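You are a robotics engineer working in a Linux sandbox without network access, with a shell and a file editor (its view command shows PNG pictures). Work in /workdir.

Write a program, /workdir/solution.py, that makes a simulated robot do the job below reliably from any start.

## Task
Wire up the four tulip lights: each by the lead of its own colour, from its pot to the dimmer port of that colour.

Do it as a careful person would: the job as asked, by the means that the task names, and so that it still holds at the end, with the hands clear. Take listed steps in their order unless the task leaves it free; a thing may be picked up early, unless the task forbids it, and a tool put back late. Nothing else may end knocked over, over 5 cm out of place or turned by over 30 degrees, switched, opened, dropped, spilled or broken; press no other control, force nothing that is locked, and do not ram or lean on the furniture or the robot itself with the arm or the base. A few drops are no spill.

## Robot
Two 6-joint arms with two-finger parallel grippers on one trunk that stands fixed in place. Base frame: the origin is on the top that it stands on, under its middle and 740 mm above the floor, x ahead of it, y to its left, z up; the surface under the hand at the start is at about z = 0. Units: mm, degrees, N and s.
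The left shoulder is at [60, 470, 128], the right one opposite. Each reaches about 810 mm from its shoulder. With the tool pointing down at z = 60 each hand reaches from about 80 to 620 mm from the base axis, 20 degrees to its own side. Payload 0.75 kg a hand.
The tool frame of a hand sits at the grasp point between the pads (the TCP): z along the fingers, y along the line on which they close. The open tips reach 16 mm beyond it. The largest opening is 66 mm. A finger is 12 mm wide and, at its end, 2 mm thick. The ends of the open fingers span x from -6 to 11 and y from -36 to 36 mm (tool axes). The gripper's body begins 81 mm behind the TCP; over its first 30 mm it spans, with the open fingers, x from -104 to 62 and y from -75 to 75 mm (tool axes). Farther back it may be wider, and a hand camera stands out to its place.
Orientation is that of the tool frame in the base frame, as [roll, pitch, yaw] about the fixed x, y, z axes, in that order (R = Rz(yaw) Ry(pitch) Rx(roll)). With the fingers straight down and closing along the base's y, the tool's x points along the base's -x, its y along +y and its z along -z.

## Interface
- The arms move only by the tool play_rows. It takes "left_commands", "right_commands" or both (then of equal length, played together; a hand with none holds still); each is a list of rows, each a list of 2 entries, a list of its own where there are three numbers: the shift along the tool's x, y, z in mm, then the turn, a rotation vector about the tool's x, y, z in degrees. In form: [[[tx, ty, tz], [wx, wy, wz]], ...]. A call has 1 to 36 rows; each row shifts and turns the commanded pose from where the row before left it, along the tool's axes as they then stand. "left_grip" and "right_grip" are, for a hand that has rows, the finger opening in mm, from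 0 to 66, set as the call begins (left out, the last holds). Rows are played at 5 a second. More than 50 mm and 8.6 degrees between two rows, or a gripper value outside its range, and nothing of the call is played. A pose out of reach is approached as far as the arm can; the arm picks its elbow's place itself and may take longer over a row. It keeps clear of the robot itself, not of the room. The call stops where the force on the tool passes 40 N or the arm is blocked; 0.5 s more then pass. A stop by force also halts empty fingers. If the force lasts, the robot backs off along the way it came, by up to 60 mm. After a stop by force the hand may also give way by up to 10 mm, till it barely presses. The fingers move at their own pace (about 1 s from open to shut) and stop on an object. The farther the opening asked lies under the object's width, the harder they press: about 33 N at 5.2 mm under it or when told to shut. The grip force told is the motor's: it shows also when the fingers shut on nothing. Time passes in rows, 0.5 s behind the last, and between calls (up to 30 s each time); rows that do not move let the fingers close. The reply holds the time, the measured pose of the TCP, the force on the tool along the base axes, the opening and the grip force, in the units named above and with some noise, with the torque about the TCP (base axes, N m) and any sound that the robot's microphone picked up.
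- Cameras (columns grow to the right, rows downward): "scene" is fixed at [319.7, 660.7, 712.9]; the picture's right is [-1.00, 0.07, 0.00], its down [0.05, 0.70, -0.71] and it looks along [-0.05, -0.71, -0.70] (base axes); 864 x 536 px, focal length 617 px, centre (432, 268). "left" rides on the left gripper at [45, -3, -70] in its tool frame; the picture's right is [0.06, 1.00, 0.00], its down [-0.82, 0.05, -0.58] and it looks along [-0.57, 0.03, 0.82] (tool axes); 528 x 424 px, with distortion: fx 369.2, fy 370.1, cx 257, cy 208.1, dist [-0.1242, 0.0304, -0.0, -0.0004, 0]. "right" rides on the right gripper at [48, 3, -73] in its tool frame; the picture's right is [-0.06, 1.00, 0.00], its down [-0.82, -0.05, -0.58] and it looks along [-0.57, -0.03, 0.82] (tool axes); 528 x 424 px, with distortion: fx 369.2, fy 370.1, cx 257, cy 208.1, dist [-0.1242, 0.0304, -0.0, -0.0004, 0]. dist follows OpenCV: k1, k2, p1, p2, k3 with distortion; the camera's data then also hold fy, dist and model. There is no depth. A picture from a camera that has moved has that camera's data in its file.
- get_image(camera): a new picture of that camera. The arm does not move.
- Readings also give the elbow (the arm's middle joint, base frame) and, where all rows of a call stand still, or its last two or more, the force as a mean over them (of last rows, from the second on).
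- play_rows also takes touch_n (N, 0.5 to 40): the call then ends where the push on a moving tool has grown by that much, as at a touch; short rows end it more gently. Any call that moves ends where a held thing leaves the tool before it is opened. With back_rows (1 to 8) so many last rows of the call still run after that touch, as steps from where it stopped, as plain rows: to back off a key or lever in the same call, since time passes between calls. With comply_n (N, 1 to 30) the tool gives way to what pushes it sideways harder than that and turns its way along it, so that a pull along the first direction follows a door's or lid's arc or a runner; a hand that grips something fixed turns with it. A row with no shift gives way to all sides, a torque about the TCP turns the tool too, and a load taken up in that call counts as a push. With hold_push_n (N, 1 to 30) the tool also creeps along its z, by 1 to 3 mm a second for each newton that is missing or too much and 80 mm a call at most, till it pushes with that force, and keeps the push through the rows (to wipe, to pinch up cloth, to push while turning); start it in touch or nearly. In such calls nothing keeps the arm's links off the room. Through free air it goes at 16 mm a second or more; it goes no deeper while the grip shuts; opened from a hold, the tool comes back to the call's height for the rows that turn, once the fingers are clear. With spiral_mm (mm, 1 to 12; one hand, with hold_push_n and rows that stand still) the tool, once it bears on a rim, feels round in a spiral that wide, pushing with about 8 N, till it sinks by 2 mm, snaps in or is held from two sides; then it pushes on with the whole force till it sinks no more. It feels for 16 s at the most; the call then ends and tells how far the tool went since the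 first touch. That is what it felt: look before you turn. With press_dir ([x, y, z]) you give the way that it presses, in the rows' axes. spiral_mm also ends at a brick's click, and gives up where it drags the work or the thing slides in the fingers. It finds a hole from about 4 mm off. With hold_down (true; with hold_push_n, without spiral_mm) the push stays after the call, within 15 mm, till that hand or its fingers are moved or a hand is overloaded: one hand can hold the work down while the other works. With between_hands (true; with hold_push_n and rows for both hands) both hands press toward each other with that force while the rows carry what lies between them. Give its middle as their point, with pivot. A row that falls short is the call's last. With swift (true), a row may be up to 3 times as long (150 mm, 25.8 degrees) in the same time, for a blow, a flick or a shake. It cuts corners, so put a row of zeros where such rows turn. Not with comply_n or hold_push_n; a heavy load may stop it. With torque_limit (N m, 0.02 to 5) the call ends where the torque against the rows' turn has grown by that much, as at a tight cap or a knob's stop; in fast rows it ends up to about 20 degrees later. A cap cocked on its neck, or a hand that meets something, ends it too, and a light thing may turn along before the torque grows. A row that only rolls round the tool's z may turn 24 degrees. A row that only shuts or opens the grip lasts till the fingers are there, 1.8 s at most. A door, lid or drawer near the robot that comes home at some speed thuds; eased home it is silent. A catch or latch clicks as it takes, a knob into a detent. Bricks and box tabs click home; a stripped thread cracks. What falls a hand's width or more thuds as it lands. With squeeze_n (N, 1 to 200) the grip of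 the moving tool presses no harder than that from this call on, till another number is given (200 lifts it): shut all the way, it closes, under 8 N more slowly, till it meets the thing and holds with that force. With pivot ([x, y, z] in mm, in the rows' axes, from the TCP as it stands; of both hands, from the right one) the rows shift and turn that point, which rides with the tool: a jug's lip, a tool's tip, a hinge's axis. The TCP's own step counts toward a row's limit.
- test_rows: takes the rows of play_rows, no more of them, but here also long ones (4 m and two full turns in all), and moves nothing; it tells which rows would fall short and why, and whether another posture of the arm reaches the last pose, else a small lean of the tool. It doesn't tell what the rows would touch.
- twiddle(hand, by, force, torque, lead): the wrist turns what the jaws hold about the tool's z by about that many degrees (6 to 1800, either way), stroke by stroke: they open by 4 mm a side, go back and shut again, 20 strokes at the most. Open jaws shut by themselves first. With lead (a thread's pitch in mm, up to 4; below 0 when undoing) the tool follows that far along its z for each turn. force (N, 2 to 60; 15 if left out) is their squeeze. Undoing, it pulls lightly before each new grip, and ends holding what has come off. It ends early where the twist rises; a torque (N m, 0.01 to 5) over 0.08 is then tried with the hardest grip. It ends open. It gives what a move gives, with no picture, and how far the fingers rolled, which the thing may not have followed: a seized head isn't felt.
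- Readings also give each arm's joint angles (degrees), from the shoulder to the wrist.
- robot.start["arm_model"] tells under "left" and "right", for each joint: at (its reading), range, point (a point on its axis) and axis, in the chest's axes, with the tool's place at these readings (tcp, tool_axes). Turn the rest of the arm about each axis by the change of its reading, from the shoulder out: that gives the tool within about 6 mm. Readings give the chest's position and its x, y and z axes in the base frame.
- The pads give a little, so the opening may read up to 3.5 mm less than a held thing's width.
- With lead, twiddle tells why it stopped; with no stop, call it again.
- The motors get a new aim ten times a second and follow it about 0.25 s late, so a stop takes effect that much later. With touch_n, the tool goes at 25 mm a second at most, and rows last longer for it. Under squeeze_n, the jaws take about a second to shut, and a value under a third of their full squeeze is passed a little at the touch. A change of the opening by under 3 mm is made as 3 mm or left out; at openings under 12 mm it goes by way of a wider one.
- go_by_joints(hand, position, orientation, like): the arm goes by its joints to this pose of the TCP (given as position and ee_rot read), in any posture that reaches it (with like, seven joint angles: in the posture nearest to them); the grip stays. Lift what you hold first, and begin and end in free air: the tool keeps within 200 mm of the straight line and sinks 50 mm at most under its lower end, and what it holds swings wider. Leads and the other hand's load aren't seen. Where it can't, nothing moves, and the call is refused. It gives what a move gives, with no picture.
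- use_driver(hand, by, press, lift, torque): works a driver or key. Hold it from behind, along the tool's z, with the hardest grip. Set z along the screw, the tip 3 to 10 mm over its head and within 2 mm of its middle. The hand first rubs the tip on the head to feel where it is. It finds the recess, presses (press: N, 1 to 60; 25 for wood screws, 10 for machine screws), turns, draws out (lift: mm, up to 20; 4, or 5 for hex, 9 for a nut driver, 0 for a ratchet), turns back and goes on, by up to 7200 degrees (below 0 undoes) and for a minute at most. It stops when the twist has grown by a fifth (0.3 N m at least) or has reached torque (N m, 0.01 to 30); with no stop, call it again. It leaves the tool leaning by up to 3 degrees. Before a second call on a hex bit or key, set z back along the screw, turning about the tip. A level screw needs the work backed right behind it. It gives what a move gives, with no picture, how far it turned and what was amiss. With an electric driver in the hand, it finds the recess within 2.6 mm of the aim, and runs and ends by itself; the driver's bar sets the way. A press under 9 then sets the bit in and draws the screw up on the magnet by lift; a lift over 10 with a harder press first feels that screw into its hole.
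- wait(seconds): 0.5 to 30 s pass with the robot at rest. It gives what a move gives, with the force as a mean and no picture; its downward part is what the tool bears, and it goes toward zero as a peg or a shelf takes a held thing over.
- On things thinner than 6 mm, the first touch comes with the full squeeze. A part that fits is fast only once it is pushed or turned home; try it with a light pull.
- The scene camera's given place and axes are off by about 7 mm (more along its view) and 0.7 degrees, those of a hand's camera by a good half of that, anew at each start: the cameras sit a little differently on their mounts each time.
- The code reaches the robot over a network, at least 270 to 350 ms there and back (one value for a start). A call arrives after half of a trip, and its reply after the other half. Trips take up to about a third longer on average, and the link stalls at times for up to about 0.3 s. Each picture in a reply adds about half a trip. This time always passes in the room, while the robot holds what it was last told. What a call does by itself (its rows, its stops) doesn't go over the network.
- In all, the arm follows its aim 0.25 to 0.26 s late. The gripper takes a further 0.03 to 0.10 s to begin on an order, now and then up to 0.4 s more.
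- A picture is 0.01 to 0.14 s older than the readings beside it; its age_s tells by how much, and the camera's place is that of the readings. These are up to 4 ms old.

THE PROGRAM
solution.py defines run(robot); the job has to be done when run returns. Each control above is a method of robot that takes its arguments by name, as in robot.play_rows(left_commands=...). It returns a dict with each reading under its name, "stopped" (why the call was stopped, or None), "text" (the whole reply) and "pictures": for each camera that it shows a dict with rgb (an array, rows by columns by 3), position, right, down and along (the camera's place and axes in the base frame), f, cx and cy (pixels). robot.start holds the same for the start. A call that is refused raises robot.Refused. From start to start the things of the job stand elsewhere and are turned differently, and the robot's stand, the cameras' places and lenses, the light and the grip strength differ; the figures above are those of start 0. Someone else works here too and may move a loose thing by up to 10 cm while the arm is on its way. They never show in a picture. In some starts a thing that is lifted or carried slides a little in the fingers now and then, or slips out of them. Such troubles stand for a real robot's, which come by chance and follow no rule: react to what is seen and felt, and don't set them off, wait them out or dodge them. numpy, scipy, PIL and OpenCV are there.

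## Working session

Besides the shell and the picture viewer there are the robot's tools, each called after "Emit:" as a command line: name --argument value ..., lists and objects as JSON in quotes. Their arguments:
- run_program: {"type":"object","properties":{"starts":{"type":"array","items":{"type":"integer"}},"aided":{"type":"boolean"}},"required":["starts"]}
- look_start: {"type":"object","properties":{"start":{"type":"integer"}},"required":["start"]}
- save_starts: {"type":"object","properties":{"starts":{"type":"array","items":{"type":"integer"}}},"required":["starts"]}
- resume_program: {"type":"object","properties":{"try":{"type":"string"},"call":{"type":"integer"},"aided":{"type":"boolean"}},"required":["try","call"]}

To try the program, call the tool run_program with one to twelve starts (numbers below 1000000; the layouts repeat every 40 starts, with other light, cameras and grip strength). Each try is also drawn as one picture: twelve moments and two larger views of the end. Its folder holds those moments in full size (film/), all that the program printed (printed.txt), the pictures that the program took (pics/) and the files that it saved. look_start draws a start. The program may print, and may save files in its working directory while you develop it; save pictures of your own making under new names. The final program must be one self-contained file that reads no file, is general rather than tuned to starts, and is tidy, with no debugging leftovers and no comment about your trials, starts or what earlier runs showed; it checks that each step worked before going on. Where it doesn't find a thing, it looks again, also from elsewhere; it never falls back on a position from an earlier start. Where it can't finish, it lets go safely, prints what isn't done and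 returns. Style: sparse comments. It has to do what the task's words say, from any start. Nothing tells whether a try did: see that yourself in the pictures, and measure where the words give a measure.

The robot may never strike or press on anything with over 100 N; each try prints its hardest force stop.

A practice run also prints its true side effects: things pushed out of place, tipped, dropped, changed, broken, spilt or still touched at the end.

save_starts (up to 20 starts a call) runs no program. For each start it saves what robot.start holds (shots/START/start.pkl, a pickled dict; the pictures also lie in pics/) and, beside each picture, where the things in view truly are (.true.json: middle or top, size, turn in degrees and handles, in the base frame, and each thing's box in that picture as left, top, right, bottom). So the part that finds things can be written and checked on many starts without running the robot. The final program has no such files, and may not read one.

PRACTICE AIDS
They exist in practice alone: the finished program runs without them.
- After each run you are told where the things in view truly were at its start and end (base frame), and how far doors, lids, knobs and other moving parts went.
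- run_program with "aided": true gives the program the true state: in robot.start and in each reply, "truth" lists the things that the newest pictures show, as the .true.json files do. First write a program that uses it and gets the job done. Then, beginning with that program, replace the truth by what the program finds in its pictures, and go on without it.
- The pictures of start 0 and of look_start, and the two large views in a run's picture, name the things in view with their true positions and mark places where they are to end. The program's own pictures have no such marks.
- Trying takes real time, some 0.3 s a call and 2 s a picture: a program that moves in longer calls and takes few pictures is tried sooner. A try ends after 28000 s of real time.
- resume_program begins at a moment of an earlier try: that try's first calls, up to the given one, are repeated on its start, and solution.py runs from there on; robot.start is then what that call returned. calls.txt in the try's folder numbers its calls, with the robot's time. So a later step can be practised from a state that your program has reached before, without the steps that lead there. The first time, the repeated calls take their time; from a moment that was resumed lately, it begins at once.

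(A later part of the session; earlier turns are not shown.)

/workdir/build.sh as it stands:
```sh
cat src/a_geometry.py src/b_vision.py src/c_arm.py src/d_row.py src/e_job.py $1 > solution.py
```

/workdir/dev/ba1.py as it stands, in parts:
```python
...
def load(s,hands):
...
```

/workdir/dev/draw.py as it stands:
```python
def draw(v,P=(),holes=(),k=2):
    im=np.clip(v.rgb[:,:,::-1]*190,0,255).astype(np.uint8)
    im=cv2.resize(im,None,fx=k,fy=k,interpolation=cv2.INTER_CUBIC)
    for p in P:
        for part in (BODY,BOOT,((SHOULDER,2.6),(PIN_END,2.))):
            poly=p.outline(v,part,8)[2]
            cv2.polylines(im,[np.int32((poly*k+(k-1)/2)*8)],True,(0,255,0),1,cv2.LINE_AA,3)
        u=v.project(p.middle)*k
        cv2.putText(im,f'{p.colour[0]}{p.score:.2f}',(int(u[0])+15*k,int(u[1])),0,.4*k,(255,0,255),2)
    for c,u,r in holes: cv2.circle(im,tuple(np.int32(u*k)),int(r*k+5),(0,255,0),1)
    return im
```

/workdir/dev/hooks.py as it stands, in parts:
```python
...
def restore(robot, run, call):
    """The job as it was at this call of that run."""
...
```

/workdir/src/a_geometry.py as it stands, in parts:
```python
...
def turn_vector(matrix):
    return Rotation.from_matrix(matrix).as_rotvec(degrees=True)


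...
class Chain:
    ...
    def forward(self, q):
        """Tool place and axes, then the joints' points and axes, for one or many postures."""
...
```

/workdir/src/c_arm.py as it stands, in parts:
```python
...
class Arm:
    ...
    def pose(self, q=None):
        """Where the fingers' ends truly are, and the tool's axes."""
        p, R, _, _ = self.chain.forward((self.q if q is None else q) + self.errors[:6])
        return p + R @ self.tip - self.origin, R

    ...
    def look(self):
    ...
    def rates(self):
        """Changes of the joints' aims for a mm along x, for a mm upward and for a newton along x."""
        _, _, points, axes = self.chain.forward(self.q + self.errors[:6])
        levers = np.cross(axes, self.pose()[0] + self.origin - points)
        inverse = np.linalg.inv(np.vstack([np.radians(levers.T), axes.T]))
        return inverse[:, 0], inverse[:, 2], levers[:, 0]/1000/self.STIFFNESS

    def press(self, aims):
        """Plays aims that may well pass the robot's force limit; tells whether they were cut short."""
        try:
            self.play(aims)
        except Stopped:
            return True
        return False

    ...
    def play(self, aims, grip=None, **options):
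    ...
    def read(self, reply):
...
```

```bash
cd /workdir/runs/017_start1 && grep -v '^\[.*holes\|plugs' log.txt | sed -n '/=== connect 5/,/=== connect 7/p' | cut -c1-190 | head -120
```

```text
[143 v36] === connect 5 white [-47.6  13.5   7.1] h-8.3 r0.1 s0.99  0.0
[145 v37] examined white [-47.   13.6   6.9] h-14.7 r0.0 s0.86 T[-1.8 -0.6  1.6] h-15 r0
[145 v37] pick left Held(colour='white', middle=array([ 0.85,  0.  , -4.53]), tilt=30)
[149 v37]   approach 0.96
[152 v38]   held [ 0.8  0.1 -5.4] 30.3 gap 12.5 | white [-47.4  13.4   7.3] h-14.7 r-0.2 s0.90 T[-1.3 -1.4  1.2] h-15 r0
[156 v39]   mouth 5 [0.14 0.23]
[156 v39]   held [ 0.7  0.1 -5.2] 30.2 gap 12.5 | white [-44.  -63.3  44.2] h-0.2 r-0.0 s0.86 T[-1.6 -0.8  1.4] h0 r0
[157 v39]   approach 0.47
[158 v40]   held [ 0.9  0.1 -5.5] 30.4 gap 12.3 | white [-26.1 -63.7  45.2] h-0.1 r-0.3 s0.93 T[-1.4 -1.4  1.5] h0 r0
[159 v40]   push adv 0.0 F 0.0 lift 0.0 at [-21.1 -63.3  41.1] [-8. 18. -1.] 
[160 v40]   push adv 1.4 F 0.0 lift 0.0 at [-20.2 -63.9  40.9] [-10.  22.  -1.] 
[161 v40]   push adv 2.3 F 3.0 lift 0.0 at [-18.9 -62.8  41.3] [-12.  21.  -1.] 
[162 v40]   push adv 3.7 F 3.0 lift 0.0 at [-18.7 -62.9  41.3] [-9. 14. -0.] 
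[163 v40]   push adv 3.9 F 6.0 lift 0.0 at [-18.2 -62.9  41.1] [-9.  8.  2.] 
[164 v40]   push adv 4.4 F 9.0 lift 0.0 at [-17.2 -62.8  41.2] [-12.   7.   1.] 
[165 v40]   push adv 5.4 F 9.0 lift 0.0 at [-16.8 -62.9  41.2] [-20.  23.  -0.] 
[166 v41]   held [ 0.8  0.1 -5.4] 30.4 gap 12.3 | white [-20.2 -63.2  45.7] h0.1 r-0.7 s0.93 T[-1.4 -0.9  0.9] h0 r0
[167 v41]   push adv 5.8 F 12.0 lift -0.3 at [-16.2 -62.8  41.1] [-16.   8.   2.] 
[168 v42]   held [ 0.8  0.1 -5.5] 30.3 gap 12.3 | white [-19.4 -63.2  45.5] h0.1 r-0.7 s0.93 T[-1.2 -0.9  1.1] h0 r0
[169 v42]   push adv 6.4 F 15.0 lift -0.7 at [-15.4 -63.   41.1] [-16.   2.   4.] 
[170 v43]   held [ 0.8  0.1 -5.4] 30.3 gap 12.3 | white [-18.8 -63.1  45.5] h0.3 r-0.6 s0.93 T[-1.8 -1.   1.2] h0 r0
[171 v43]   push adv 7.2 F 18.0 lift -1.0 at [-15.1 -63.   41.2] [-28.  23.  -1.] 
[172 v44]   held [ 0.9  0.1 -5.5] 30.3 gap 12.3 | white [-18.4 -63.2  45.5] h0.2 r-0.7 s0.93 T[-1.1 -1.   1.1] h0 r0
[173 v44]   push adv 7.5 F 22.0 lift -1.3 at [-14.4 -62.9  41.3] [-31.  22.  -1.] 
[174 v45]   held [ 0.8  0.1 -5.4] 30.3 gap 12.3 | white [-17.9 -62.9  45.6] h0.3 r-0.7 s0.93 T[-1.6 -1.2  1. ] h0 r0
   >> 175 stopped in row 3 (left hand): the force on the tool passed its limit at 40 N (the readings are from after the 
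[175 v45]   push adv 8.2 F 26.0 lift -1.7 at [-13.9 -63.1  41.1] [-27.   7.   3.] CUT
[176 v46]   held [ 1.   0.1 -5.5] 30.0 gap 12.3 | white [-17.5 -62.9  45.6] h0.4 r-0.4 s0.92 T[-1.  -1.2  1.1] h0 r0
[177 v46]   push adv 8.7 F 30.0 lift -1.9 at [-12.7 -63.   41.5] [-27.   5.  -6.] 
[178 v46]   push adv 9.9 F 30.0 lift -1.9 at [-12.1 -63.1  41.8] [-33.  17.  -9.] 
[179 v47]   held [ 1.2  0.1 -5.7] 31.2 gap 12.3 | white [-15.8 -63.2  45.9] h0.4 r-1.4 s0.91 T[-1.8 -0.9  0.7] h0 r-1
[180 v47]   push adv 10.5 F 34.0 lift -2.6 at [-12.  -63.1  41.8] [-3. -4.  2.] 
[181 v48]   held [ 1.2  0.1 -5.7] 31.3 gap 12.3 | white [-15.7 -63.2  45.9] h0.4 r-1.5 s0.92 T[-0.8 -0.9  0.7] h0 r-1
[182 v48]   push adv 10.6 F 38.0 lift -3.3 at [-11.9 -63.1  41.7] [ -0. -18.   7.] 
[183 v49]   held [ 1.2  0.1 -5.6] 31.2 gap 12.3 | white [-15.7 -63.2  45.8] h0.5 r-1.4 s0.91 T[-0.8 -0.9  0.9] h0 r-1
[184 v49]   push adv 10.7 F 43.0 lift -4.0 at [-11.9 -63.1  41.6] [-11.  -3.   2.] 
[185 v50]   held [ 1.2  0.1 -5.7] 31.2 gap 12.3 | white [-15.9 -63.1  45.6] h0.3 r-1.4 s0.92 T[-0.6 -1.   1. ] h0 r-1
[186 v50]   push adv 10.7 F 48.0 lift -4.8 at [-11.8 -63.1  41.6] [-21.   8.   0.] 
[187 v51]   held [ 1.2  0.1 -5.7] 31.2 gap 12.3 | white [-15.9 -63.1  45.7] h0.3 r-1.5 s0.92 T[-0.6 -1.   1. ] h0 r-1
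   >> 188 heard: snap
[188 v51]   push adv 10.8 F 53.0 lift -5.5 at [ -9.7 -63.   41.1] [-14. -16.   6.] 
[189 v51]   push adv 12.9 F 20 lift -5.5 at [ -9.9 -62.9  41.3] [-2. 23. -5.] 
[190 v51] pushed True
   >> 191 heard: pop
[193 v52]   mouth 5 None
[193 v52] seated 5 None
[193 v52] connect STOPPED a white plug is not home
[193 v52] recover
[193 v52] === reseat 5 None None
[196 v53]   mouth 5 [0.18 0.05]
[196 v53] seated 5 None
[196 v53] reseat STOPPED no white plug is seen in its socket
[196 v53] recover
[196 v53] === connect 0 red [-91.5 267.    6.9] h-5.3 r-1.0 s0.94  0.0
[199 v54] examined red [-90.8 266.9   6.8] h-5.3 r-0.3 s0.86 T[-1.8 -1.1  1.8] h-5 r0
[199 v54] pick left Held(colour='red', middle=array([ 0.85,  0.  , -4.53]), tilt=30)
[206 v54]   approach 25.64
   >> 207 stopped in row 7 (left hand): the force on the tool passed its limit at 66 N (the readings are from after the 
[207 v54] connect STOPPED stopped in row 7 (left hand): the force on the tool passed its limit at 66 N (the readings are from after the stop); the commanded pose is now the measured one
[207 v54] recover
[207 v54] search
[209 v55] === connect 7 blue [ -82.2 -285.4    6.9] h6.0 r-1.2 s0.91  0.0
[366 v89] === connect 5 white [-71.5 -81.6   7. ] h-55.6 r-0.1 s0.79  0.0
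[369 v90] examined white [-71.8 -81.1   7. ] h-56.0 r0.0 s0.92 T[-2.6  1.1 -0.1] h-56 r0
[369 v90] pick right Held(colour='white', middle=array([ 0.85,  0.  , -4.53]), tilt=30)
[375 v90]   approach 0.67
[378 v91]   held [ 4.5 -0.1  0.6] 30.7 gap 12.5 | white [-70.9 -80.2   7.2] h-55.5 r-0.7 s0.74 T[-2.5  1.1 -0.3] h-55 r0
[379 v91] connect STOPPED a white plug has shifted in the fingers
[379 v91] recover
[379 v91] lay white [-75. -75.   7.] h-55.9 r0.0 s0.00 
[383 v91] === connect 5 white [-75. -75.   7.] h-55.9 r0.0 s0.00  0.0
[385 v92] examined white [-73.8 -75.2   7. ] h-55.6 r0.0 s0.92 T[-2.6  1.2 -0.1] h-55 r0
[385 v92] pick right Held(colour='white', middle=array([ 0.85,  0.  , -4.53]), tilt=30)
[387 v92]   approach 0.30
[390 v93]   held [ 1.3 -0.1 -4.9] 30.5 gap 12.5 | white [-74.7 -75.4   7.1] h-55.6 r-0.6 s0.78 T[-2.7  1.4 -0.2] h-55 r0
[394 v94]   mouth 5 [0.08 0.04]
[394 v94]   held [ 1.1 -0.1 -4.8] 30.1 gap 12.5 | white [-43.2 -61.   46.4] h0.1 r0.5 s0.90 T[-2.2  1.  -0.6] h0 r1
[396 v94]   approach 0.51
[397 v95]   held [ 1.3 -0.1 -5.1] 30.2 gap 12.5 | white [-27.2 -62.7  46.1] h-0.2 r-0.1 s0.93 T[-2.2  0.6 -0.3] h0 r0
[398 v95]   push adv 0.0 F 0.0 lift 0.0 at [-21.6 -62.2  41.8] [ -8. -14.   1.] 
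[399 v95]   push adv 1.9 F 0.0 lift 0.0 at [-19.5 -62.6  41.1] [ -8. -14.   1.] 
[400 v95]   push adv 4.0 F 0.0 lift 0.0 at [-18.4 -62.8  41.1] [-11. -19.   0.] 
[401 v95]   push adv 5.1 F 0.0 lift 0.0 at [-17.9 -62.7  41.2] [-13. -21.   0.] 
[402 v95]   push adv 5.6 F 3.0 lift 0.0 at [-17.3 -62.5  41.2] [-15. -18.   1.] 
[403 v95]   push adv 6.2 F 6.0 lift 0.0 at [-16.5 -62.8  41.1] [-17. -16.   4.] 
[404 v95]   push adv 7.0 F 9.0 lift 0.0 at [-15.8 -62.8  41.4] [-17. -12.   4.] 
[405 v96]   held [ 1.3 -0.1 -5.1] 30.5 gap 12.5 | white [-19.4 -62.6  45.4] h-0.6 r-0.9 s0.89 T[-2.   0.5 -0.6] h-1 r-1
[406 v96]   push adv 7.7 F 12.0 lift -0.5 at [-15.3 -62.6  41.3] [-20. -13.   4.] 
[407 v97]   held [ 1.3 -0.1 -5.1] 30.5 gap 12.5 | white [-19.  -62.7  45.7] h-0.9 r-0.9 s0.89 T[-2.4  0.7 -0.9] h-1 r-1
[408 v97]   push adv 8.2 F 15.0 lift -0.9 at [-14.5 -62.6  41.2] [-25. -15.   3.] 
[409 v98]   held [ 1.3 -0.1 -5.1] 30.5 gap 12.5 | white [-18.2 -62.8  45.6] h-0.6 r-0.9 s0.87 T[-2.2  0.7 -0.7] h-1 r-1
[410 v98]   push adv 9.0 F 18.0 lift -1.4 at [-14.3 -62.5  41.4] [-30. -22.   3.] 
[411 v99]   held [ 1.3 -0.1 -5.1] 30.4 gap 12.5 | white [-17.7 -62.5  45.4] h-0.7 r-0.8 s0.88 T[-1.7  0.5 -0.6] h-1 r-1
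   >> 412 heard: snap
[412 v99]   push adv 9.2 F 22.0 lift -1.8 at [-11.7 -62.6  41.4] [-29. -15.   2.] 
[413 v99]   push adv 11.8 F 20 lift -1.8 at [ -9.9 -62.6  41.1] [-31. -18.   3.] 
[414 v99]   push adv 13.6 F 20 lift -1.8 at [-10.  -62.6  41.1] [-32. -19.   3.] 
[415 v99] pushed True
[418 v100] seated 5 white [-13.2 -62.8  45.2] h-0.4 r-0.4 s0.81 T[-2.2  0.7 -0.4] h0 r0
[418 v100] === inspect
[421 v101] seated 0 red [-13.1 250.3  45. ] h0.5 r-0.1 s0.87 T[-1.5 -1.3  1.7] h0 r0
[421 v101] seated 1 white [-13.2 155.2  45.1] h0.2 r0.2 s0.88 T[-1.5 -1.3  1.6] h0 r0
[423 v102] seated 2 yellow [-13.6  63.1  45.1] h1.0 r-0.4 s0.81 T[-1.1 -1.2  1.7] h0 r0
[423 v102] seated 3 red [-13.3  21.2  45. ] h0.0 r-0.7 s0.80 T[-1.4 -1.2  1.8] h0 r0
[426 v103] seated 4 blue [-13.3 -21.   45. ] h0.9 r-0.6 s0.79 T[-2.1  1.  -0.1] h0 r0
[426 v103] seated 5 white [-13.  -62.9  45. ] h-0.4 r-0.3 s0.82 T[-2.4  0.8 -0.2] h0 r0
[428 v104] seated 6 yellow [ -13.6 -154.7   45. ] h0.3 r0.1 s0.88 T[-1.7  0.7 -0.1] h0 r0
[428 v104] seated 7 blue [ -13.5 -249.8   45.2] h-0.2 r0.2 s0.90 T[-1.8  0.7 -0.3] h0 r0
[429 v104] END home 8 grip 33.8 row [401.  31.  -2.] real 745s | c1 L F22 | c6 R F22 | c2 L F15 | c5 L F53 nomouth x5:None !193:a white plug is not home | r5 x5:None !196:no white plug is se
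```

View /workdir/runs/017_start1/film.png

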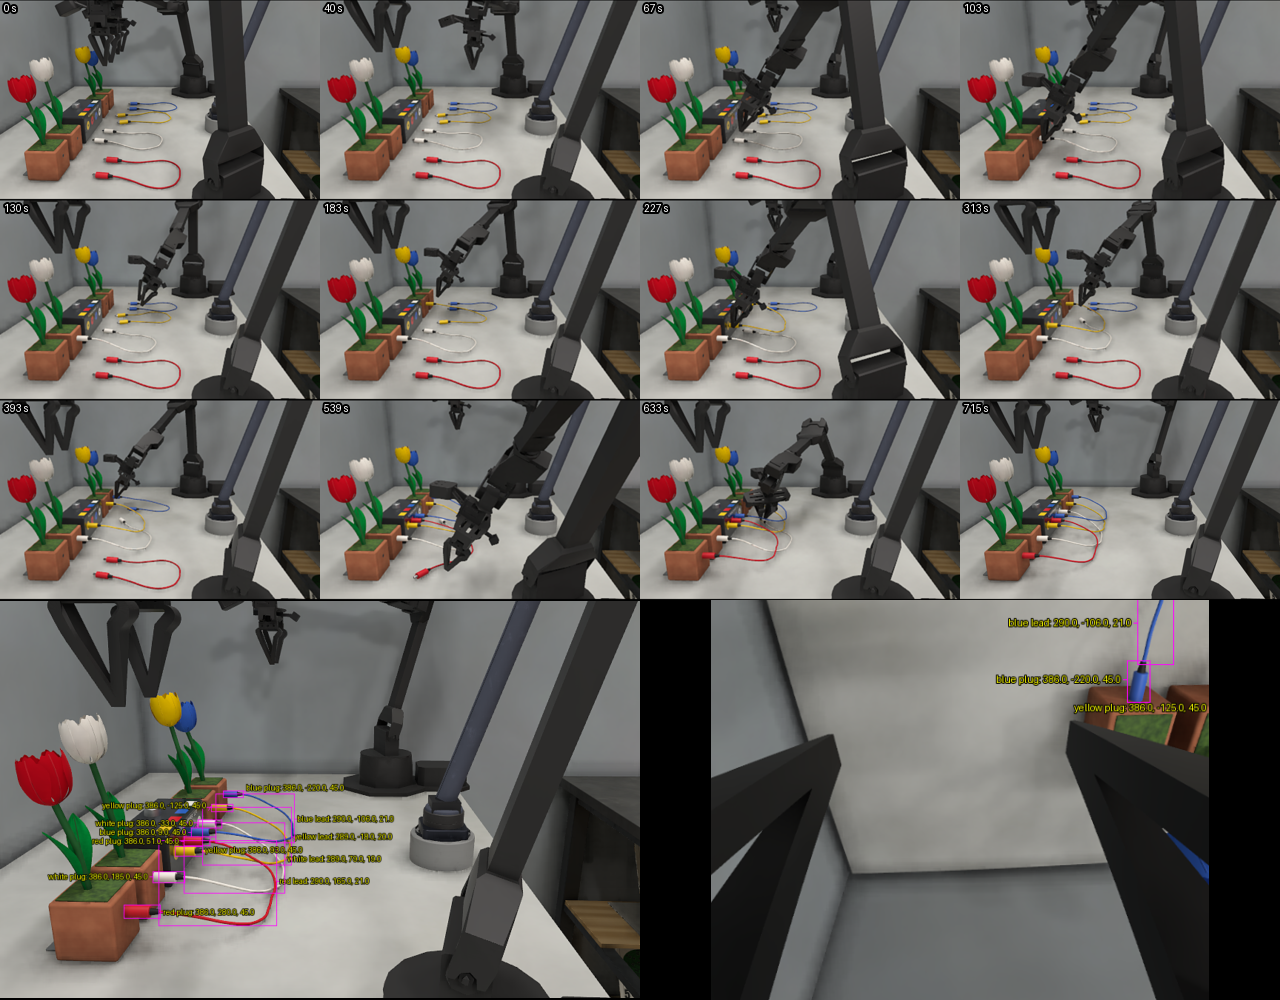

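```bash
cd /workdir && cat > tmp/a.py <<'EOF'
import pickle,sys,numpy as np
np.set_printoptions(precision=2,suppress=True,linewidth=200)
V,log,moves,fingers,states=pickle.load(open('runs/017_start1/views.pkl','rb'))
for n in list(range(173,195))+list(range(196,209)):
    name,k,r=log[n-1]
    if name=='get_image': continue
    rows=np.array(k.get('left_commands'))
    print(n,name,{a:b for a,b in k.items() if 'commands' not in a},len(rows),rows.sum(0).ravel(), '|',r.get('time_s'),r.get('left_position'),r.get('left_ft_force'),r.get('left_finger_gap'),r['stopped'])
print(log[179][2]['text']); print(log[174][2]['text']); print(log[190][2]['text'])
EOF
python3 tmp/a.py
```

```text
173 play_rows {} 3 [-6.97  3.88  2.82 -0.33 -0.44 -0.46] | 279.4 [380.9, -28.7, 54.5] [-30.6, 20.7, -0.6] 12.3 None
175 play_rows {} 3 [-7.26  3.94  3.08 -0.34 -0.44 -0.46] | 281.5 [381.4, -28.8, 54.3] [2.4, -5.0, 1.3] 12.3 stopped in row 3 (left hand): the force on the tool passed its limit at 40 N (the readings are from after the stop); the commanded pose is now the measured one
177 play_rows {} 5 [-59.1   27.17  10.16  -1.47  -4.21  -3.75] | 283.9 [382.6, -28.7, 54.6] [-24.4, 1.5, -6.0] 12.3 None
178 play_rows {} 3 [-1.04  0.1   0.64 -0.   -0.    0.  ] | 285.4 [383.2, -28.8, 54.9] [-32.2, 18.2, -9.5] 12.3 None
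180 play_rows {} 3 [-6.95  4.02  3.39 -0.35 -0.44 -0.45] | 288.0 [383.3, -28.8, 54.9] [-3.8, -1.7, 1.1] 12.3 None
182 play_rows {} 3 [-6.47  4.    3.21 -0.35 -0.44 -0.45] | 290.0 [383.4, -28.8, 54.8] [-0.3, -17.9, 7.7] 12.3 None
184 play_rows {} 3 [-8.12  5.06  3.86 -0.44 -0.54 -0.56] | 292.0 [383.4, -28.8, 54.8] [-10.7, -6.6, 3.0] 12.3 None
186 play_rows {} 3 [-7.99  5.08  3.86 -0.45 -0.54 -0.55] | 294.0 [383.5, -28.8, 54.8] [-22.2, 10.1, 0.1] 12.3 None
188 play_rows {} 3 [-8.01  5.13  3.99 -0.45 -0.54 -0.55] | 296.0 [385.5, -28.6, 54.2] [-13.7, -17.0, 6.1] 12.3 None
189 play_rows {} 4 [ 54.26 -31.67 -21.29   2.88   3.58   3.72] | 297.6 [385.3, -28.6, 54.4] [-0.2, 24.2, -4.3] 12.3 None
190 play_rows {} 2 [ 29.75 -18.71 -26.06   2.2    1.87   1.9 ] | 298.8 [382.3, -28.9, 55.1] [20.4, 13.7, -7.5] 12.3 None
191 play_rows {'left_grip': 22.0} 2 [0. 0. 0. 0. 0. 0.] | 300.3 [329.5, -55.4, 52.3] [4.7, -14.9, -0.7] 22.5 None
192 play_rows {} 8 [ 61.21 -27.18 -76.32   2.65   3.52   2.86] | 302.7 [244.1, -74.5, 89.8] [6.0, -21.4, -1.9] 22.5 None
194 play_rows {'left_grip': 66.0} 23 [ -57.06  442.   -228.45   -0.68   24.37   -2.65] | 308.8 [311.3, 379.9, 304.7] [-10.2, 3.0, -11.1] 66.0 NoneTraceback (most recent call last):
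  File "/workdir/tmp/a.py", line 8, in <module>
    print(n,name,{a:b for a,b in k.items() if 'commands' not in a},len(rows),rows.sum(0).ravel(), '|',r.get('time_s'),r.get('left_position'),r.get('left_ft_force'),r.get('left_finger_gap'),r['stopped'])
                                                                   ~~~^^^^^^
TypeError: len() of unsized object
```

```bash
cd /workdir && cat > tmp/a.py <<'EOF'
import pickle,sys,numpy as np
np.set_printoptions(precision=2,suppress=True,linewidth=200)
V,log,moves,fingers,states=pickle.load(open('runs/017_start1/views.pkl','rb'))
for n in (175,177,178,180,188,191): print(n,log[n-1][2]['text'],'\n', np.array(log[n-1][1]['left_commands']).reshape(-1,6))
EOF
python3 tmp/a.py
```

```text
175 time_s: 281.5
left_position: [381.4, -28.8, 54.3]
left_ee_rot: [179.7, 27.8, -179.7]
left_ft_force: [2.4, -5.0, 1.3]
left_mean force: [-26.65, 6.75, 2.8]
left_torque: [0.14, 0.2, 0.1]
left_finger_gap: 12.3
left_grasp_force: 32.4
left_joint angles: [65.5, 45.8, 0.0, 56.3, -27.3, 68.4, 73.9]
left_elbow: [167.0, 236.0, 294.0]
right_position: [321.0, -398.1, 307.2]
right_ee_rot: [178.5, -0.8, -179.2]
right_ft_force: [-1.2, 0.0, -0.4]
right_mean force: [-0.51, 0.17, 0.34]
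right_torque: [0.0, 0.0, -0.02]
right_finger_gap: 66.0
right_grasp_force: 0.1
right_joint angles: [14.2, -14.8, 0.0, 90.6, 1.7, 104.6, 13.8]
right_elbow: [41.9, -475.1, 432.8]
left joints allow a turn about the tool's z of: [250.0, -100.0]
chest position: [0.1, -0.1, 128.0]
chest axes: [[1.0, 0.0, 0.0], [0.0, 1.0, 0.0], [0.0, 0.0, 1.0]]
stops so far: 1, the hardest at 40 N
stopped in row 3 (left hand): the force on the tool passed its limit at 40 N (the readings are from after the stop); the commanded pose is now the measured one 
 [[-7.26  3.94  3.08 -0.34 -0.44 -0.46]
 [ 0.    0.    0.    0.    0.    0.  ]
 [ 0.    0.    0.    0.    0.    0.  ]]
177 time_s: 283.9
left_position: [382.6, -28.7, 54.6]
left_ee_rot: [179.7, 27.9, -179.8]
left_ft_force: [-24.4, 1.5, -6.0]
left_mean force: [-27.32, 5.32, -6.02]
left_torque: [0.14, 0.8, 0.2]
left_finger_gap: 12.3
left_grasp_force: 33.3
left_joint angles: [65.4, 45.9, 0.0, 56.2, -27.4, 68.3, 73.8]
left_elbow: [167.1, 236.8, 294.1]
right_position: [320.9, -398.1, 307.2]
right_ee_rot: [178.5, -0.8, -179.2]
right_ft_force: [-0.7, 0.1, 0.4]
right_mean force: [-0.69, -0.14, -0.4]
right_torque: [-0.01, 0.03, -0.05]
right_finger_gap: 66.0
right_grasp_force: 0.1
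right_joint angles: [14.2, -14.8, 0.0, 90.6, 1.7, 104.6, 13.8]
right_elbow: [41.9, -475.1, 432.8]
left joints allow a turn about the tool's z of: [250.0, -100.0]
chest position: [0.1, -0.1, 128.0]
chest axes: [[1.0, 0.0, -0.0001], [0.0, 1.0, 0.0], [0.0001, 0.0, 1.0]]
stops so far: 1, the hardest at 40 N 
 [[-38.58  15.23   3.18  -0.47  -2.9   -2.36]
 [  0.     0.     0.     0.     0.     0.  ]
 [-20.51  11.94   6.98  -1.    -1.31  -1.38]
 [  0.     0.     0.     0.     0.     0.  ]
 [  0.     0.     0.     0.     0.     0.  ]]
178 time_s: 285.4
left_position: [383.2, -28.8, 54.9]
left_ee_rot: [179.8, 27.9, -179.7]
left_ft_force: [-32.2, 18.2, -9.5]
left_mean force: [-32.99, 17.41, -9.36]
left_torque: [-0.31, 0.39, -0.12]
left_finger_gap: 12.3
left_grasp_force: 33.4
left_joint angles: [65.3, 45.9, 0.0, 56.2, -27.4, 68.3, 73.8]
left_elbow: [167.1, 236.8, 294.1]
right_position: [321.0, -398.1, 307.2]
right_ee_rot: [178.5, -0.8, -179.2]
right_ft_force: [-1.1, -0.3, -0.4]
right_mean force: [-0.82, -0.17, -0.47]
right_torque: [0.0, 0.03, -0.02]
right_finger_gap: 66.0
right_grasp_force: 0.1
right_joint angles: [14.2, -14.8, 0.0, 90.6, 1.7, 104.6, 13.8]
right_elbow: [41.9, -475.1, 432.8]
left joints allow a turn about the tool's z of: [240.0, -100.0]
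chest position: [0.1, -0.1, 128.0]
chest axes: [[1.0, 0.0, -0.0001], [0.0, 1.0, 0.0], [0.0001, 0.0, 1.0]]
stops so far: 1, the hardest at 40 N 
 [[-1.04  0.1   0.64 -0.   -0.    0.  ]
 [ 0.    0.    0.    0.    0.    0.  ]
 [ 0.    0.    0.    0.    0.    0.  ]]
180 time_s: 288.0
left_position: [383.3, -28.8, 54.9]
left_ee_rot: [179.8, 27.9, -179.7]
left_ft_force: [-3.8, -1.7, 1.1]
left_mean force: [-3.15, -3.55, 1.89]
left_torque: [0.21, -0.03, 0.06]
left_finger_gap: 12.3
left_grasp_force: 33.4
left_joint angles: [65.3, 45.9, 0.0, 56.2, -27.4, 68.2, 73.8]
left_elbow: [167.1, 236.8, 294.1]
right_position: [321.0, -398.1, 307.2]
right_ee_rot: [178.5, -0.8, -179.2]
right_ft_force: [-0.6, -0.8, 0.1]
right_mean force: [-0.17, 0.03, 0.1]
right_torque: [0.02, -0.01, -0.02]
right_finger_gap: 66.0
right_grasp_force: 0.1
right_joint angles: [14.2, -14.7, 0.0, 90.6, 1.7, 104.6, 13.8]
right_elbow: [41.9, -475.1, 432.8]
left joints allow a turn about the tool's z of: [250.0, -100.0]
chest position: [0.1, -0.1, 128.0]
chest axes: [[1.0, 0.0, 0.0], [0.0, 1.0, 0.0], [0.0, 0.0, 1.0]]
stops so far: 1, the hardest at 40 N 
 [[-6.95  4.02  3.39 -0.35 -0.44 -0.45]
 [ 0.    0.    0.    0.    0.    0.  ]
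 [ 0.    0.    0.    0.    0.    0.  ]]
188 time_s: 296.0
left_position: [385.5, -28.6, 54.2]
left_ee_rot: [-179.9, 28.3, -179.6]
left_ft_force: [-13.7, -17.0, 6.1]
left_mean force: [-13.57, -16.12, 6.04]
left_torque: [0.27, 0.21, 0.13]
left_finger_gap: 12.3
left_grasp_force: 33.2
left_joint angles: [65.2, 45.8, 0.0, 56.5, -27.7, 67.6, 73.9]
left_elbow: [168.1, 236.9, 294.1]
right_position: [321.0, -398.1, 307.1]
right_ee_rot: [178.5, -0.8, -179.2]
right_ft_force: [-0.5, -0.5, -0.2]
right_mean force: [-0.76, 0.24, -0.18]
right_torque: [0.03, -0.01, -0.03]
right_finger_gap: 66.0
right_grasp_force: 0.1
right_joint angles: [14.2, -14.7, 0.0, 90.6, 1.7, 104.6, 13.8]
right_elbow: [41.9, -475.1, 432.8]
left joints allow a turn about the tool's z of: [250.0, -100.0]
chest position: [0.1, -0.1, 128.0]
chest axes: [[1.0, 0.0, 0.0001], [0.0, 1.0, 0.0], [-0.0001, 0.0, 1.0]]
heard: snap
stops so far: 1, the hardest at 40 N 
 [[-8.01  5.13  3.99 -0.45 -0.54 -0.55]
 [ 0.    0.    0.    0.    0.    0.  ]
 [ 0.    0.    0.    0.    0.    0.  ]]
191 time_s: 300.3
left_position: [329.5, -55.4, 52.3]
left_ee_rot: [-179.7, 25.0, 176.5]
left_ft_force: [4.7, -14.9, -0.7]
left_mean force: [4.29, -9.65, -0.84]
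left_torque: [0.36, 0.11, 0.13]
left_finger_gap: 22.5
left_grasp_force: 0.0
left_joint angles: [70.4, 46.0, 0.0, 55.5, -24.3, 69.6, 73.6]
left_elbow: [146.0, 228.0, 293.0]
right_position: [321.0, -398.1, 307.1]
right_ee_rot: [178.5, -0.8, -179.2]
right_ft_force: [-0.4, -0.1, -1.0]
right_mean force: [-0.22, -0.18, -0.37]
right_torque: [-0.01, 0.01, -0.05]
right_finger_gap: 66.0
right_grasp_force: 0.1
right_joint angles: [14.2, -14.7, 0.0, 90.6, 1.7, 104.6, 13.8]
right_elbow: [41.9, -475.1, 432.8]
left joints allow a turn about the tool's z of: [240.0, -100.0]
chest position: [0.1, -0.1, 128.0]
chest axes: [[1.0, 0.0, 0.0], [0.0, 1.0, 0.0], [0.0, 0.0, 1.0]]
heard: pop
stops so far: 1, the hardest at 40 N 
 [[0. 0. 0. 0. 0. 0.]
 [0. 0. 0. 0. 0. 0.]]
```

```bash
cd /workdir && cat > dev/x3.py <<'EOF'
def _run(robot):
    job = restore(robot, '017_start1', 158); arm = job.active
    _, _, points, axes = arm.chain.forward(arm.q + arm.errors[:6])
    levers = np.cross(axes, arm.pose()[0] + arm.origin - points)
    C = np.radians(levers.T) @ (levers/1000/arm.STIFFNESS[:, None])
    w, v = np.linalg.eigh(C); print('compliance', w, v[:, -1])
    along, up, give = arm.rates(); aim = arm.aim + along*6
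    arm.play([aim + give*8]*3)
    d = v[:, -1]*np.sign(v[0, -1]); soft = levers @ d/1000/arm.STIFFNESS
    def state(tag):
        p, R, _, _ = arm.chain.forward(arm.q)
        print(tag, 'lead', np.linalg.norm(arm.command[0] - p).round(1), np.linalg.norm(turn_vector(R.T @ arm.command[1])).round(1), arm.force.round(), np.linalg.norm(arm.force).round())
    for L in (35, 45, 52, 58, 62, 66, 70):
        a = arm.q + soft*L/w[-1]
        cut = arm.press([a]*3); state(f'L{L} cut{cut}')
        arm.press([arm.aim]*3); state('  again')
        arm.look(); arm.press([arm.aim]*3); state('  after look')
        if np.linalg.norm(arm.force) < 10: break
    r = robot.get_image(camera='left'); print(list(r.keys()))
EOF
cat dev/hooks.py dev/x3.py | python3 -c "
import sys
s=sys.stdin.read(); open('tmp/extra.py','w').write(s)" && sh build.sh tmp/extra.py
```

```text
(no output)
```

Emit:
resume_program --try "017_start1" --call 158 --aided true

```text
start 1: the program ran to its end; ended at 264 s after 2 calls; force stops 0; side effects: tulip white lead b is still touched; picture: runs/018_start1/film.png
truly, at the start (base frame, mm): red lead middle [196.0, 272.0, 3.0]; red plug middle [308.0, 297.0, 7.0], turned -95.0 degrees; red plug middle [301.0, 225.0, 7.0], turned -95.0 degrees; white lead middle [249.0, 95.0, 3.0]; white plug middle [362.0, 115.0, 7.0], turned -98.0 degrees; white plug middle [351.0, 44.0, 7.0], turned -98.0 degrees; yellow lead middle [227.0, -104.0, 3.0]; yellow plug middle [320.0, -38.0, 7.0], turned -73.0 degrees; yellow plug middle [341.0, -107.0, 7.0], turned -73.0 degrees; blue lead middle [205.0, -231.0, 3.0]; blue plug middle [309.0, -184.0, 7.0], turned -84.0 degrees; blue plug middle [317.0, -255.0, 7.0], turned -84.0 degrees
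truly, at the end (base frame, mm): red lead middle [196.0, 272.0, 3.0]; red plug middle [308.0, 297.0, 7.0], turned -95.0 degrees; red plug middle [301.0, 225.0, 7.0], turned -95.0 degrees; white lead middle [286.0, 79.0, 20.0]; white plug middle [386.0, 185.0, 45.0], turned -90.0 degrees; white plug middle [380.0, -33.0, 45.0], turned -90.0 degrees; yellow lead middle [288.0, -18.0, 21.0]; yellow plug middle [386.0, 93.0, 45.0], turned -90.0 degrees; yellow plug middle [386.0, -125.0, 45.0], turned -90.0 degrees; blue lead middle [205.0, -231.0, 3.0]; blue plug middle [309.0, -184.0, 7.0], turned -84.0 degrees; blue plug middle [317.0, -255.0, 7.0], turned -84.0 degrees
compliance [0.25 1.96 2.41] [0.85 0.49 0.17]
CRASH er: after(r, self, *a, **k)
              ~~~~~^^^^^^^^^^^^^^^^^^
  File "solution.py", line 1465, in _press
    f = sys._getframe(2).f_locals; D.force = max(D.force, f['force'])
                                                          ~^^^^^^^^^
KeyError: "local variable ''force'' is not defined"

home 3 grip 33.2 row [401.  31.  -2.] real 4s
```

```bash
cd /workdir && sed -i "s/^    job = restore(robot, '017_start1', 158); arm = job.active/&; force = advance = lift = 0/" dev/x3.py && cat dev/hooks.py dev/x3.py > tmp/extra.py && sh build.sh tmp/extra.py
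```

```text
(no output)
```

Emit:
resume_program --try "017_start1" --call 158

```text
start 1: the program ran to its end; ended at 297 s after 30 calls; force stops 0; side effects: tulip white lead b is still touched; picture: runs/019_start1/film.png
truly, at the start (base frame, mm): red lead middle [196.0, 272.0, 3.0]; red plug middle [308.0, 297.0, 7.0], turned -95.0 degrees; red plug middle [301.0, 225.0, 7.0], turned -95.0 degrees; white lead middle [249.0, 95.0, 3.0]; white plug middle [362.0, 115.0, 7.0], turned -98.0 degrees; white plug middle [351.0, 44.0, 7.0], turned -98.0 degrees; yellow lead middle [227.0, -104.0, 3.0]; yellow plug middle [320.0, -38.0, 7.0], turned -73.0 degrees; yellow plug middle [341.0, -107.0, 7.0], turned -73.0 degrees; blue lead middle [205.0, -231.0, 3.0]; blue plug middle [309.0, -184.0, 7.0], turned -84.0 degrees; blue plug middle [317.0, -255.0, 7.0], turned -84.0 degrees
truly, at the end (base frame, mm): red lead middle [196.0, 272.0, 3.0]; red plug middle [308.0, 297.0, 7.0], turned -95.0 degrees; red plug middle [301.0, 225.0, 7.0], turned -95.0 degrees; white lead middle [286.0, 79.0, 19.0]; white plug middle [386.0, 185.0, 45.0], turned -90.0 degrees; white plug middle [381.0, -32.0, 44.0], turned -92.0 degrees; yellow lead middle [288.0, -18.0, 20.0]; yellow plug middle [386.0, 93.0, 45.0], turned -90.0 degrees; yellow plug middle [386.0, -125.0, 45.0], turned -90.0 degrees; blue lead middle [205.0, -231.0, 3.0]; blue plug middle [309.0, -184.0, 7.0], turned -84.0 degrees; blue plug middle [317.0, -255.0, 7.0], turned -84.0 degrees
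compliance [0.25 1.96 2.41] [0.85 0.49 0.17]
L35 cutFalse lead 33.7 3.0 [-12.  -6.   7.] 15.0
  again lead 33.6 3.0 [-11.  -9.   8.] 16.0
  after look lead 33.5 3.0 [-11.  -8.   8.] 16.0
L45 cutFalse lead 43.8 4.0 [-13. -12.   8.] 20.0
  again lead 43.7 4.0 [-14. -13.   8.] 20.0
  after look lead 43.6 4.0 [-14. -12.   8.] 20.0
L52 cutFalse lead 51.2 4.8 [-16. -13.   8.] 22.0
  again lead 51.2 4.8 [-17. -14.   8.] 23.0
  after look lead 51.1 4.8 [-17. -13.   8.] 22.0
L58 cutFalse lead 57.1 5.2 [-21.  -6.   5.] 22.0
  again lead 57.1 5.2 [-22.  -3.   4.] 23.0
  after look lead 57.1 5.2 [-22.  -3.   4.] 22.0
L62 cutFalse lead 61.0 5.5 [-24.  -2.   4.] 25.0
  again lead 61.0 5.6 [-24.  -3.   5.] 24.0
  after look lead 61.0 5.6 [-24.  -4.   4.] 24.0
L66 cutFalse lead 65.0 5.8 [-24.  -5.   3.] 25.0
  again lead 65.0 5.8 [-24.  -5.   3.] 25.0
  after look lead 65.0 5.7 [-24.  -5.   4.] 25.0
L70 cutFalse lead 68.9 6.2 [-24. -10.   5.] 26.0
  again lead 68.9 6.3 [-23. -10.   5.] 26.0
  after look lead 68.9 6.2 [-24.  -9.   5.] 26.0
['stopped', 'text', 'taken', 'pictures']
home 3 grip 33.3 row [401.  31.  -2.] real 38s
```

```bash
cd /workdir && python3 - <<'EOF'
s=open('dev/x3.py').read()
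s=s.replace("(35, 45, 52, 58, 62, 66, 70)","(60, 74, 78, 82, 86, 90, 95, 99, 104)")
s=s.replace("a = arm.q + soft*L/w[-1]","a = arm.q + soft*L/w[-1]; globals()['tell'] = lambda a: 0")
open('dev/x3.py','w').write(s)
EOF
cat dev/hooks.py dev/x3.py > tmp/extra.py && sh build.sh tmp/extra.py
```

```text
(no output)
```

Emit:
resume_program --try "017_start1" --call 158

```text
start 1: the program ran to its end; ended at 292 s after 26 calls; force stops 0; side effects: tulip white lead b is still touched; picture: runs/020_start1/film.png
truly, at the start (base frame, mm): red lead middle [196.0, 272.0, 3.0]; red plug middle [308.0, 297.0, 7.0], turned -95.0 degrees; red plug middle [301.0, 225.0, 7.0], turned -95.0 degrees; white lead middle [249.0, 95.0, 3.0]; white plug middle [362.0, 115.0, 7.0], turned -98.0 degrees; white plug middle [351.0, 44.0, 7.0], turned -98.0 degrees; yellow lead middle [227.0, -104.0, 3.0]; yellow plug middle [320.0, -38.0, 7.0], turned -73.0 degrees; yellow plug middle [341.0, -107.0, 7.0], turned -73.0 degrees; blue lead middle [205.0, -231.0, 3.0]; blue plug middle [309.0, -184.0, 7.0], turned -84.0 degrees; blue plug middle [317.0, -255.0, 7.0], turned -84.0 degrees
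truly, at the end (base frame, mm): red lead middle [196.0, 272.0, 3.0]; red plug middle [308.0, 297.0, 7.0], turned -95.0 degrees; red plug middle [301.0, 225.0, 7.0], turned -95.0 degrees; white lead middle [286.0, 79.0, 19.0]; white plug middle [386.0, 185.0, 45.0], turned -90.0 degrees; white plug middle [382.0, -32.0, 44.0], turned -93.0 degrees; yellow lead middle [288.0, -18.0, 20.0]; yellow plug middle [386.0, 93.0, 45.0], turned -90.0 degrees; yellow plug middle [386.0, -125.0, 45.0], turned -90.0 degrees; blue lead middle [205.0, -231.0, 3.0]; blue plug middle [309.0, -184.0, 7.0], turned -84.0 degrees; blue plug middle [317.0, -255.0, 7.0], turned -84.0 degrees
compliance [0.25 1.96 2.41] [0.85 0.49 0.17]
L60 cutFalse lead 57.8 5.4 [-21.  -0.   2.] 21.0
  again lead 57.7 5.5 [-22.  -1.   3.] 22.0
  after look lead 57.6 5.5 [-22.  -2.   3.] 22.0
L74 cutFalse lead 72.8 6.7 [-27.  -1.   2.] 27.0
  again lead 72.7 6.6 [-29.   2.   2.] 29.0
  after look lead 72.6 6.6 [-29.   1.   3.] 29.0
L78 cutFalse lead 76.8 6.8 [-24. -14.   4.] 28.0
  again lead 76.7 6.9 [-26.  -9.   3.] 28.0
  after look lead 76.7 6.9 [-26.  -7.   2.] 27.0
L82 cutFalse lead 80.3 7.2 [-25. -16.   4.] 30.0
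  again lead 80.3 7.2 [-26. -14.   4.] 29.0
  after look lead 80.2 7.2 [-24. -18.   5.] 30.0
L86 cutFalse lead 84.7 7.5 [-30.  -7.   2.] 30.0
  again lead 84.7 7.6 [-30.  -7.   2.] 31.0
  after look lead 84.7 7.6 [-30.  -6.   2.] 31.0
L90 cutFalse lead 88.5 7.9 [-32.  -4.   0.] 32.0
  again lead 0.0 0.0 [-32.  -3.  -0.] 32.0
  after look lead 0.0 0.1 [-2.  5. -1.] 6.0
['stopped', 'text', 'taken', 'pictures']
home 3 grip 33.3 row [401.  31.  -2.] real 33s
```

```bash
cd /workdir && tail -12 runs/020_start1/log.txt | cut -c1-250; python3 - <<'EOF'
import pickle
V,log,moves,fingers,states=pickle.load(open('runs/020_start1/views.pkl','rb'))
for l in log[-5:]: print(l[0], l[2]['stopped'], l[2].get('time_s'), l[2]['text'][-300:])
V,log,moves,fingers,states=pickle.load(open('runs/017_start1/views.pkl','rb'))
print(log[178])
EOF
```

```text
[13 v2]   push adv 0.0 F 0 lift 0.0 at [-14.8 -62.4  40.8] [-26.  -7.   2.] 
[14 v2]   push adv 0.0 F 0 lift 0.0 at [-14.1 -62.1  40.6] [-25. -16.   4.] 
[15 v2]   push adv 0.0 F 0 lift 0.0 at [-14.1 -62.1  40.7] [-26. -14.   4.] 
[17 v3]   push adv 0.0 F 0 lift 0.0 at [-14.  -62.   40.6] [-24. -18.   5.] 
[18 v3]   push adv 0.0 F 0 lift 0.0 at [-14.  -62.   40.5] [-30.  -7.   2.] 
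[19 v3]   push adv 0.0 F 0 lift 0.0 at [-14.  -62.   40.5] [-30.  -7.   2.] 
[21 v4]   push adv 0.0 F 0 lift 0.0 at [-13.9 -61.9  40.5] [-30.  -6.   2.] 
[22 v4]   push adv 0.0 F 0 lift 0.0 at [-13.8 -61.7  40.4] [-32.  -4.   0.] 
   >> 23 stopped in row 2 (left hand): the arm was blocked; the commanded pose is now the measured one
[23 v4]   push adv 0.0 F 0 lift 0.0 at [-14.  -61.6  40.5] [-32.  -3.  -0.] CUT
[25 v5]   push adv 0.0 F 0 lift 0.0 at [-14.  -61.6  40.5] [-2.  5. -1.] 
[26 v5] END home 3 grip 33.3 row [401.  31.  -2.] real 33s 
play_rows None 288.3 finger_gap: 66.0
right_grasp_force: 0.1
right_joint angles: [14.2, -14.7, 0.0, 90.6, 1.7, 104.6, 13.8]
right_elbow: [42.0, -474.9, 433.1]
left joints allow a turn about the tool's z of: [240.0, -100.0]
chest position: [0.1, -0.1, 128.0]
chest axes: [[1.0, 0.0, 0.0], [0.0, 1.0, 0.0], [0.0, 0.0, 1.0]]
play_rows stopped in row 2 (left hand): the arm was blocked; the commanded pose is now the measured one 289.5 42.0, -474.9, 433.1]
left joints allow a turn about the tool's z of: [240.0, -100.0]
chest position: [0.2, -0.1, 128.0]
chest axes: [[1.0, 0.0001, 0.0], [-0.0001, 1.0, 0.0], [0.0, 0.0, 1.0]]
stops so far: 1
stopped in row 2 (left hand): the arm was blocked; the commanded pose is now the measured one
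get_image None None taken
play_rows None 291.4 
right_grasp_force: 0.0
right_joint angles: [14.2, -14.7, 0.0, 90.6, 1.7, 104.6, 13.8]
right_elbow: [42.0, -474.9, 433.1]
left joints allow a turn about the tool's z of: [240.0, -100.0]
chest position: [0.1, -0.1, 128.0]
chest axes: [[1.0, 0.0, 0.0], [0.0, 1.0, 0.0], [0.0, 0.0, 1.0]]
stops so far: 1
get_image None None taken
('get_image', {'camera': 'left'}, {'stopped': None, 'text': 'taken', 'taken': '', 'truth': [{'name': 'red lead', 'centre': [196.0, 272.0, 3.0], 'corners': [[147.0, 230.0, 2.0], [279.0, 228.0, 7.0], [286.0, 299.0, 7.0], [151.0, 321.0, 2.0]], 'top_z': 7.0}, {'name': 'red plug', 'centre': [308.0, 297.0, 7.0], 'size': [14.0, 14.0, 48.0], 'yaw': -95.0, 'tilt': 90, 'foot_top_z': [0.0, 14.0]}, {'name': 'red plug', 'centre': [301.0, 225.0, 7.0], 'size': [14.0, 14.0, 48.0], 'yaw': -95.0, 'tilt': 90, 'foot_top_z': [0.0, 14.0]}, {'name': 'white lead', 'centre': [288.0, 78.0, 20.0], 'corners': [[271.0, 156.0, 15.0], [273.0, 1.0, 13.0], [362.0, -33.0, 46.0], [364.0, 185.0, 45.0]], 'top_z': 46.0}, {'name': 'white plug', 'centre': [386.0, 185.0, 45.0], 'size': [14.0, 14.0, 48.0], 'yaw': -90.0, 'tilt': 90, 'foot_top_z': [38.0, 52.0]}, {'name': 'white plug', 'centre': [383.0, -33.0, 45.0], 'size': [14.0, 14.0, 48.0], 'yaw': -90.0, 'tilt': 89, 'foot_top_z': [38.0, 53.0]}, {'name': 'yellow lead', 'centre': [288.0, -18.0, 20.0], 'corners': [[267.0, 59.0, 15.0], [271.0, -97.0, 13.0], [364.0, -125.0, 45.0], [364.0, 93.0, 45.0]], 'top_z': 45.0}, {'name': 'yellow plug', 'centre': [386.0, 93.0, 45.0], 'size': [14.0, 14.0, 48.0], 'yaw': -90.0, 'tilt': 90, 'foot_top_z': [38.0, 52.0]}, {'name': 'yellow plug', 'centre': [386.0, -125.0, 45.0], 'size': [14.0, 14.0, 48.0], 'yaw': -90.0, 'tilt': 90, 'foot_top_z': [38.0, 52.0]}, {'name':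 'blue lead', 'centre': [205.0, -231.0, 3.0], 'corners': [[148.0, -200.0, 2.0], [165.0, -281.0, 2.0], [295.0, -258.0, 7.0], [288.0, -186.0, 7.0]], 'top_z': 7.0}, {'name': 'blue plug', 'centre': [309.0, -184.0, 7.0], 'size': [14.0, 14.0, 48.0], 'yaw': -84.0, 'tilt': 90, 'foot_top_z': [0.0, 14.0]}, {'name': 'blue plug', 'centre': [317.0, -255.0, 7.0], 'size': [14.0, 14.0, 48.0], 'yaw': -84.0, 'tilt': 90, 'foot_top_z': [0.0, 14.0]}]})
```

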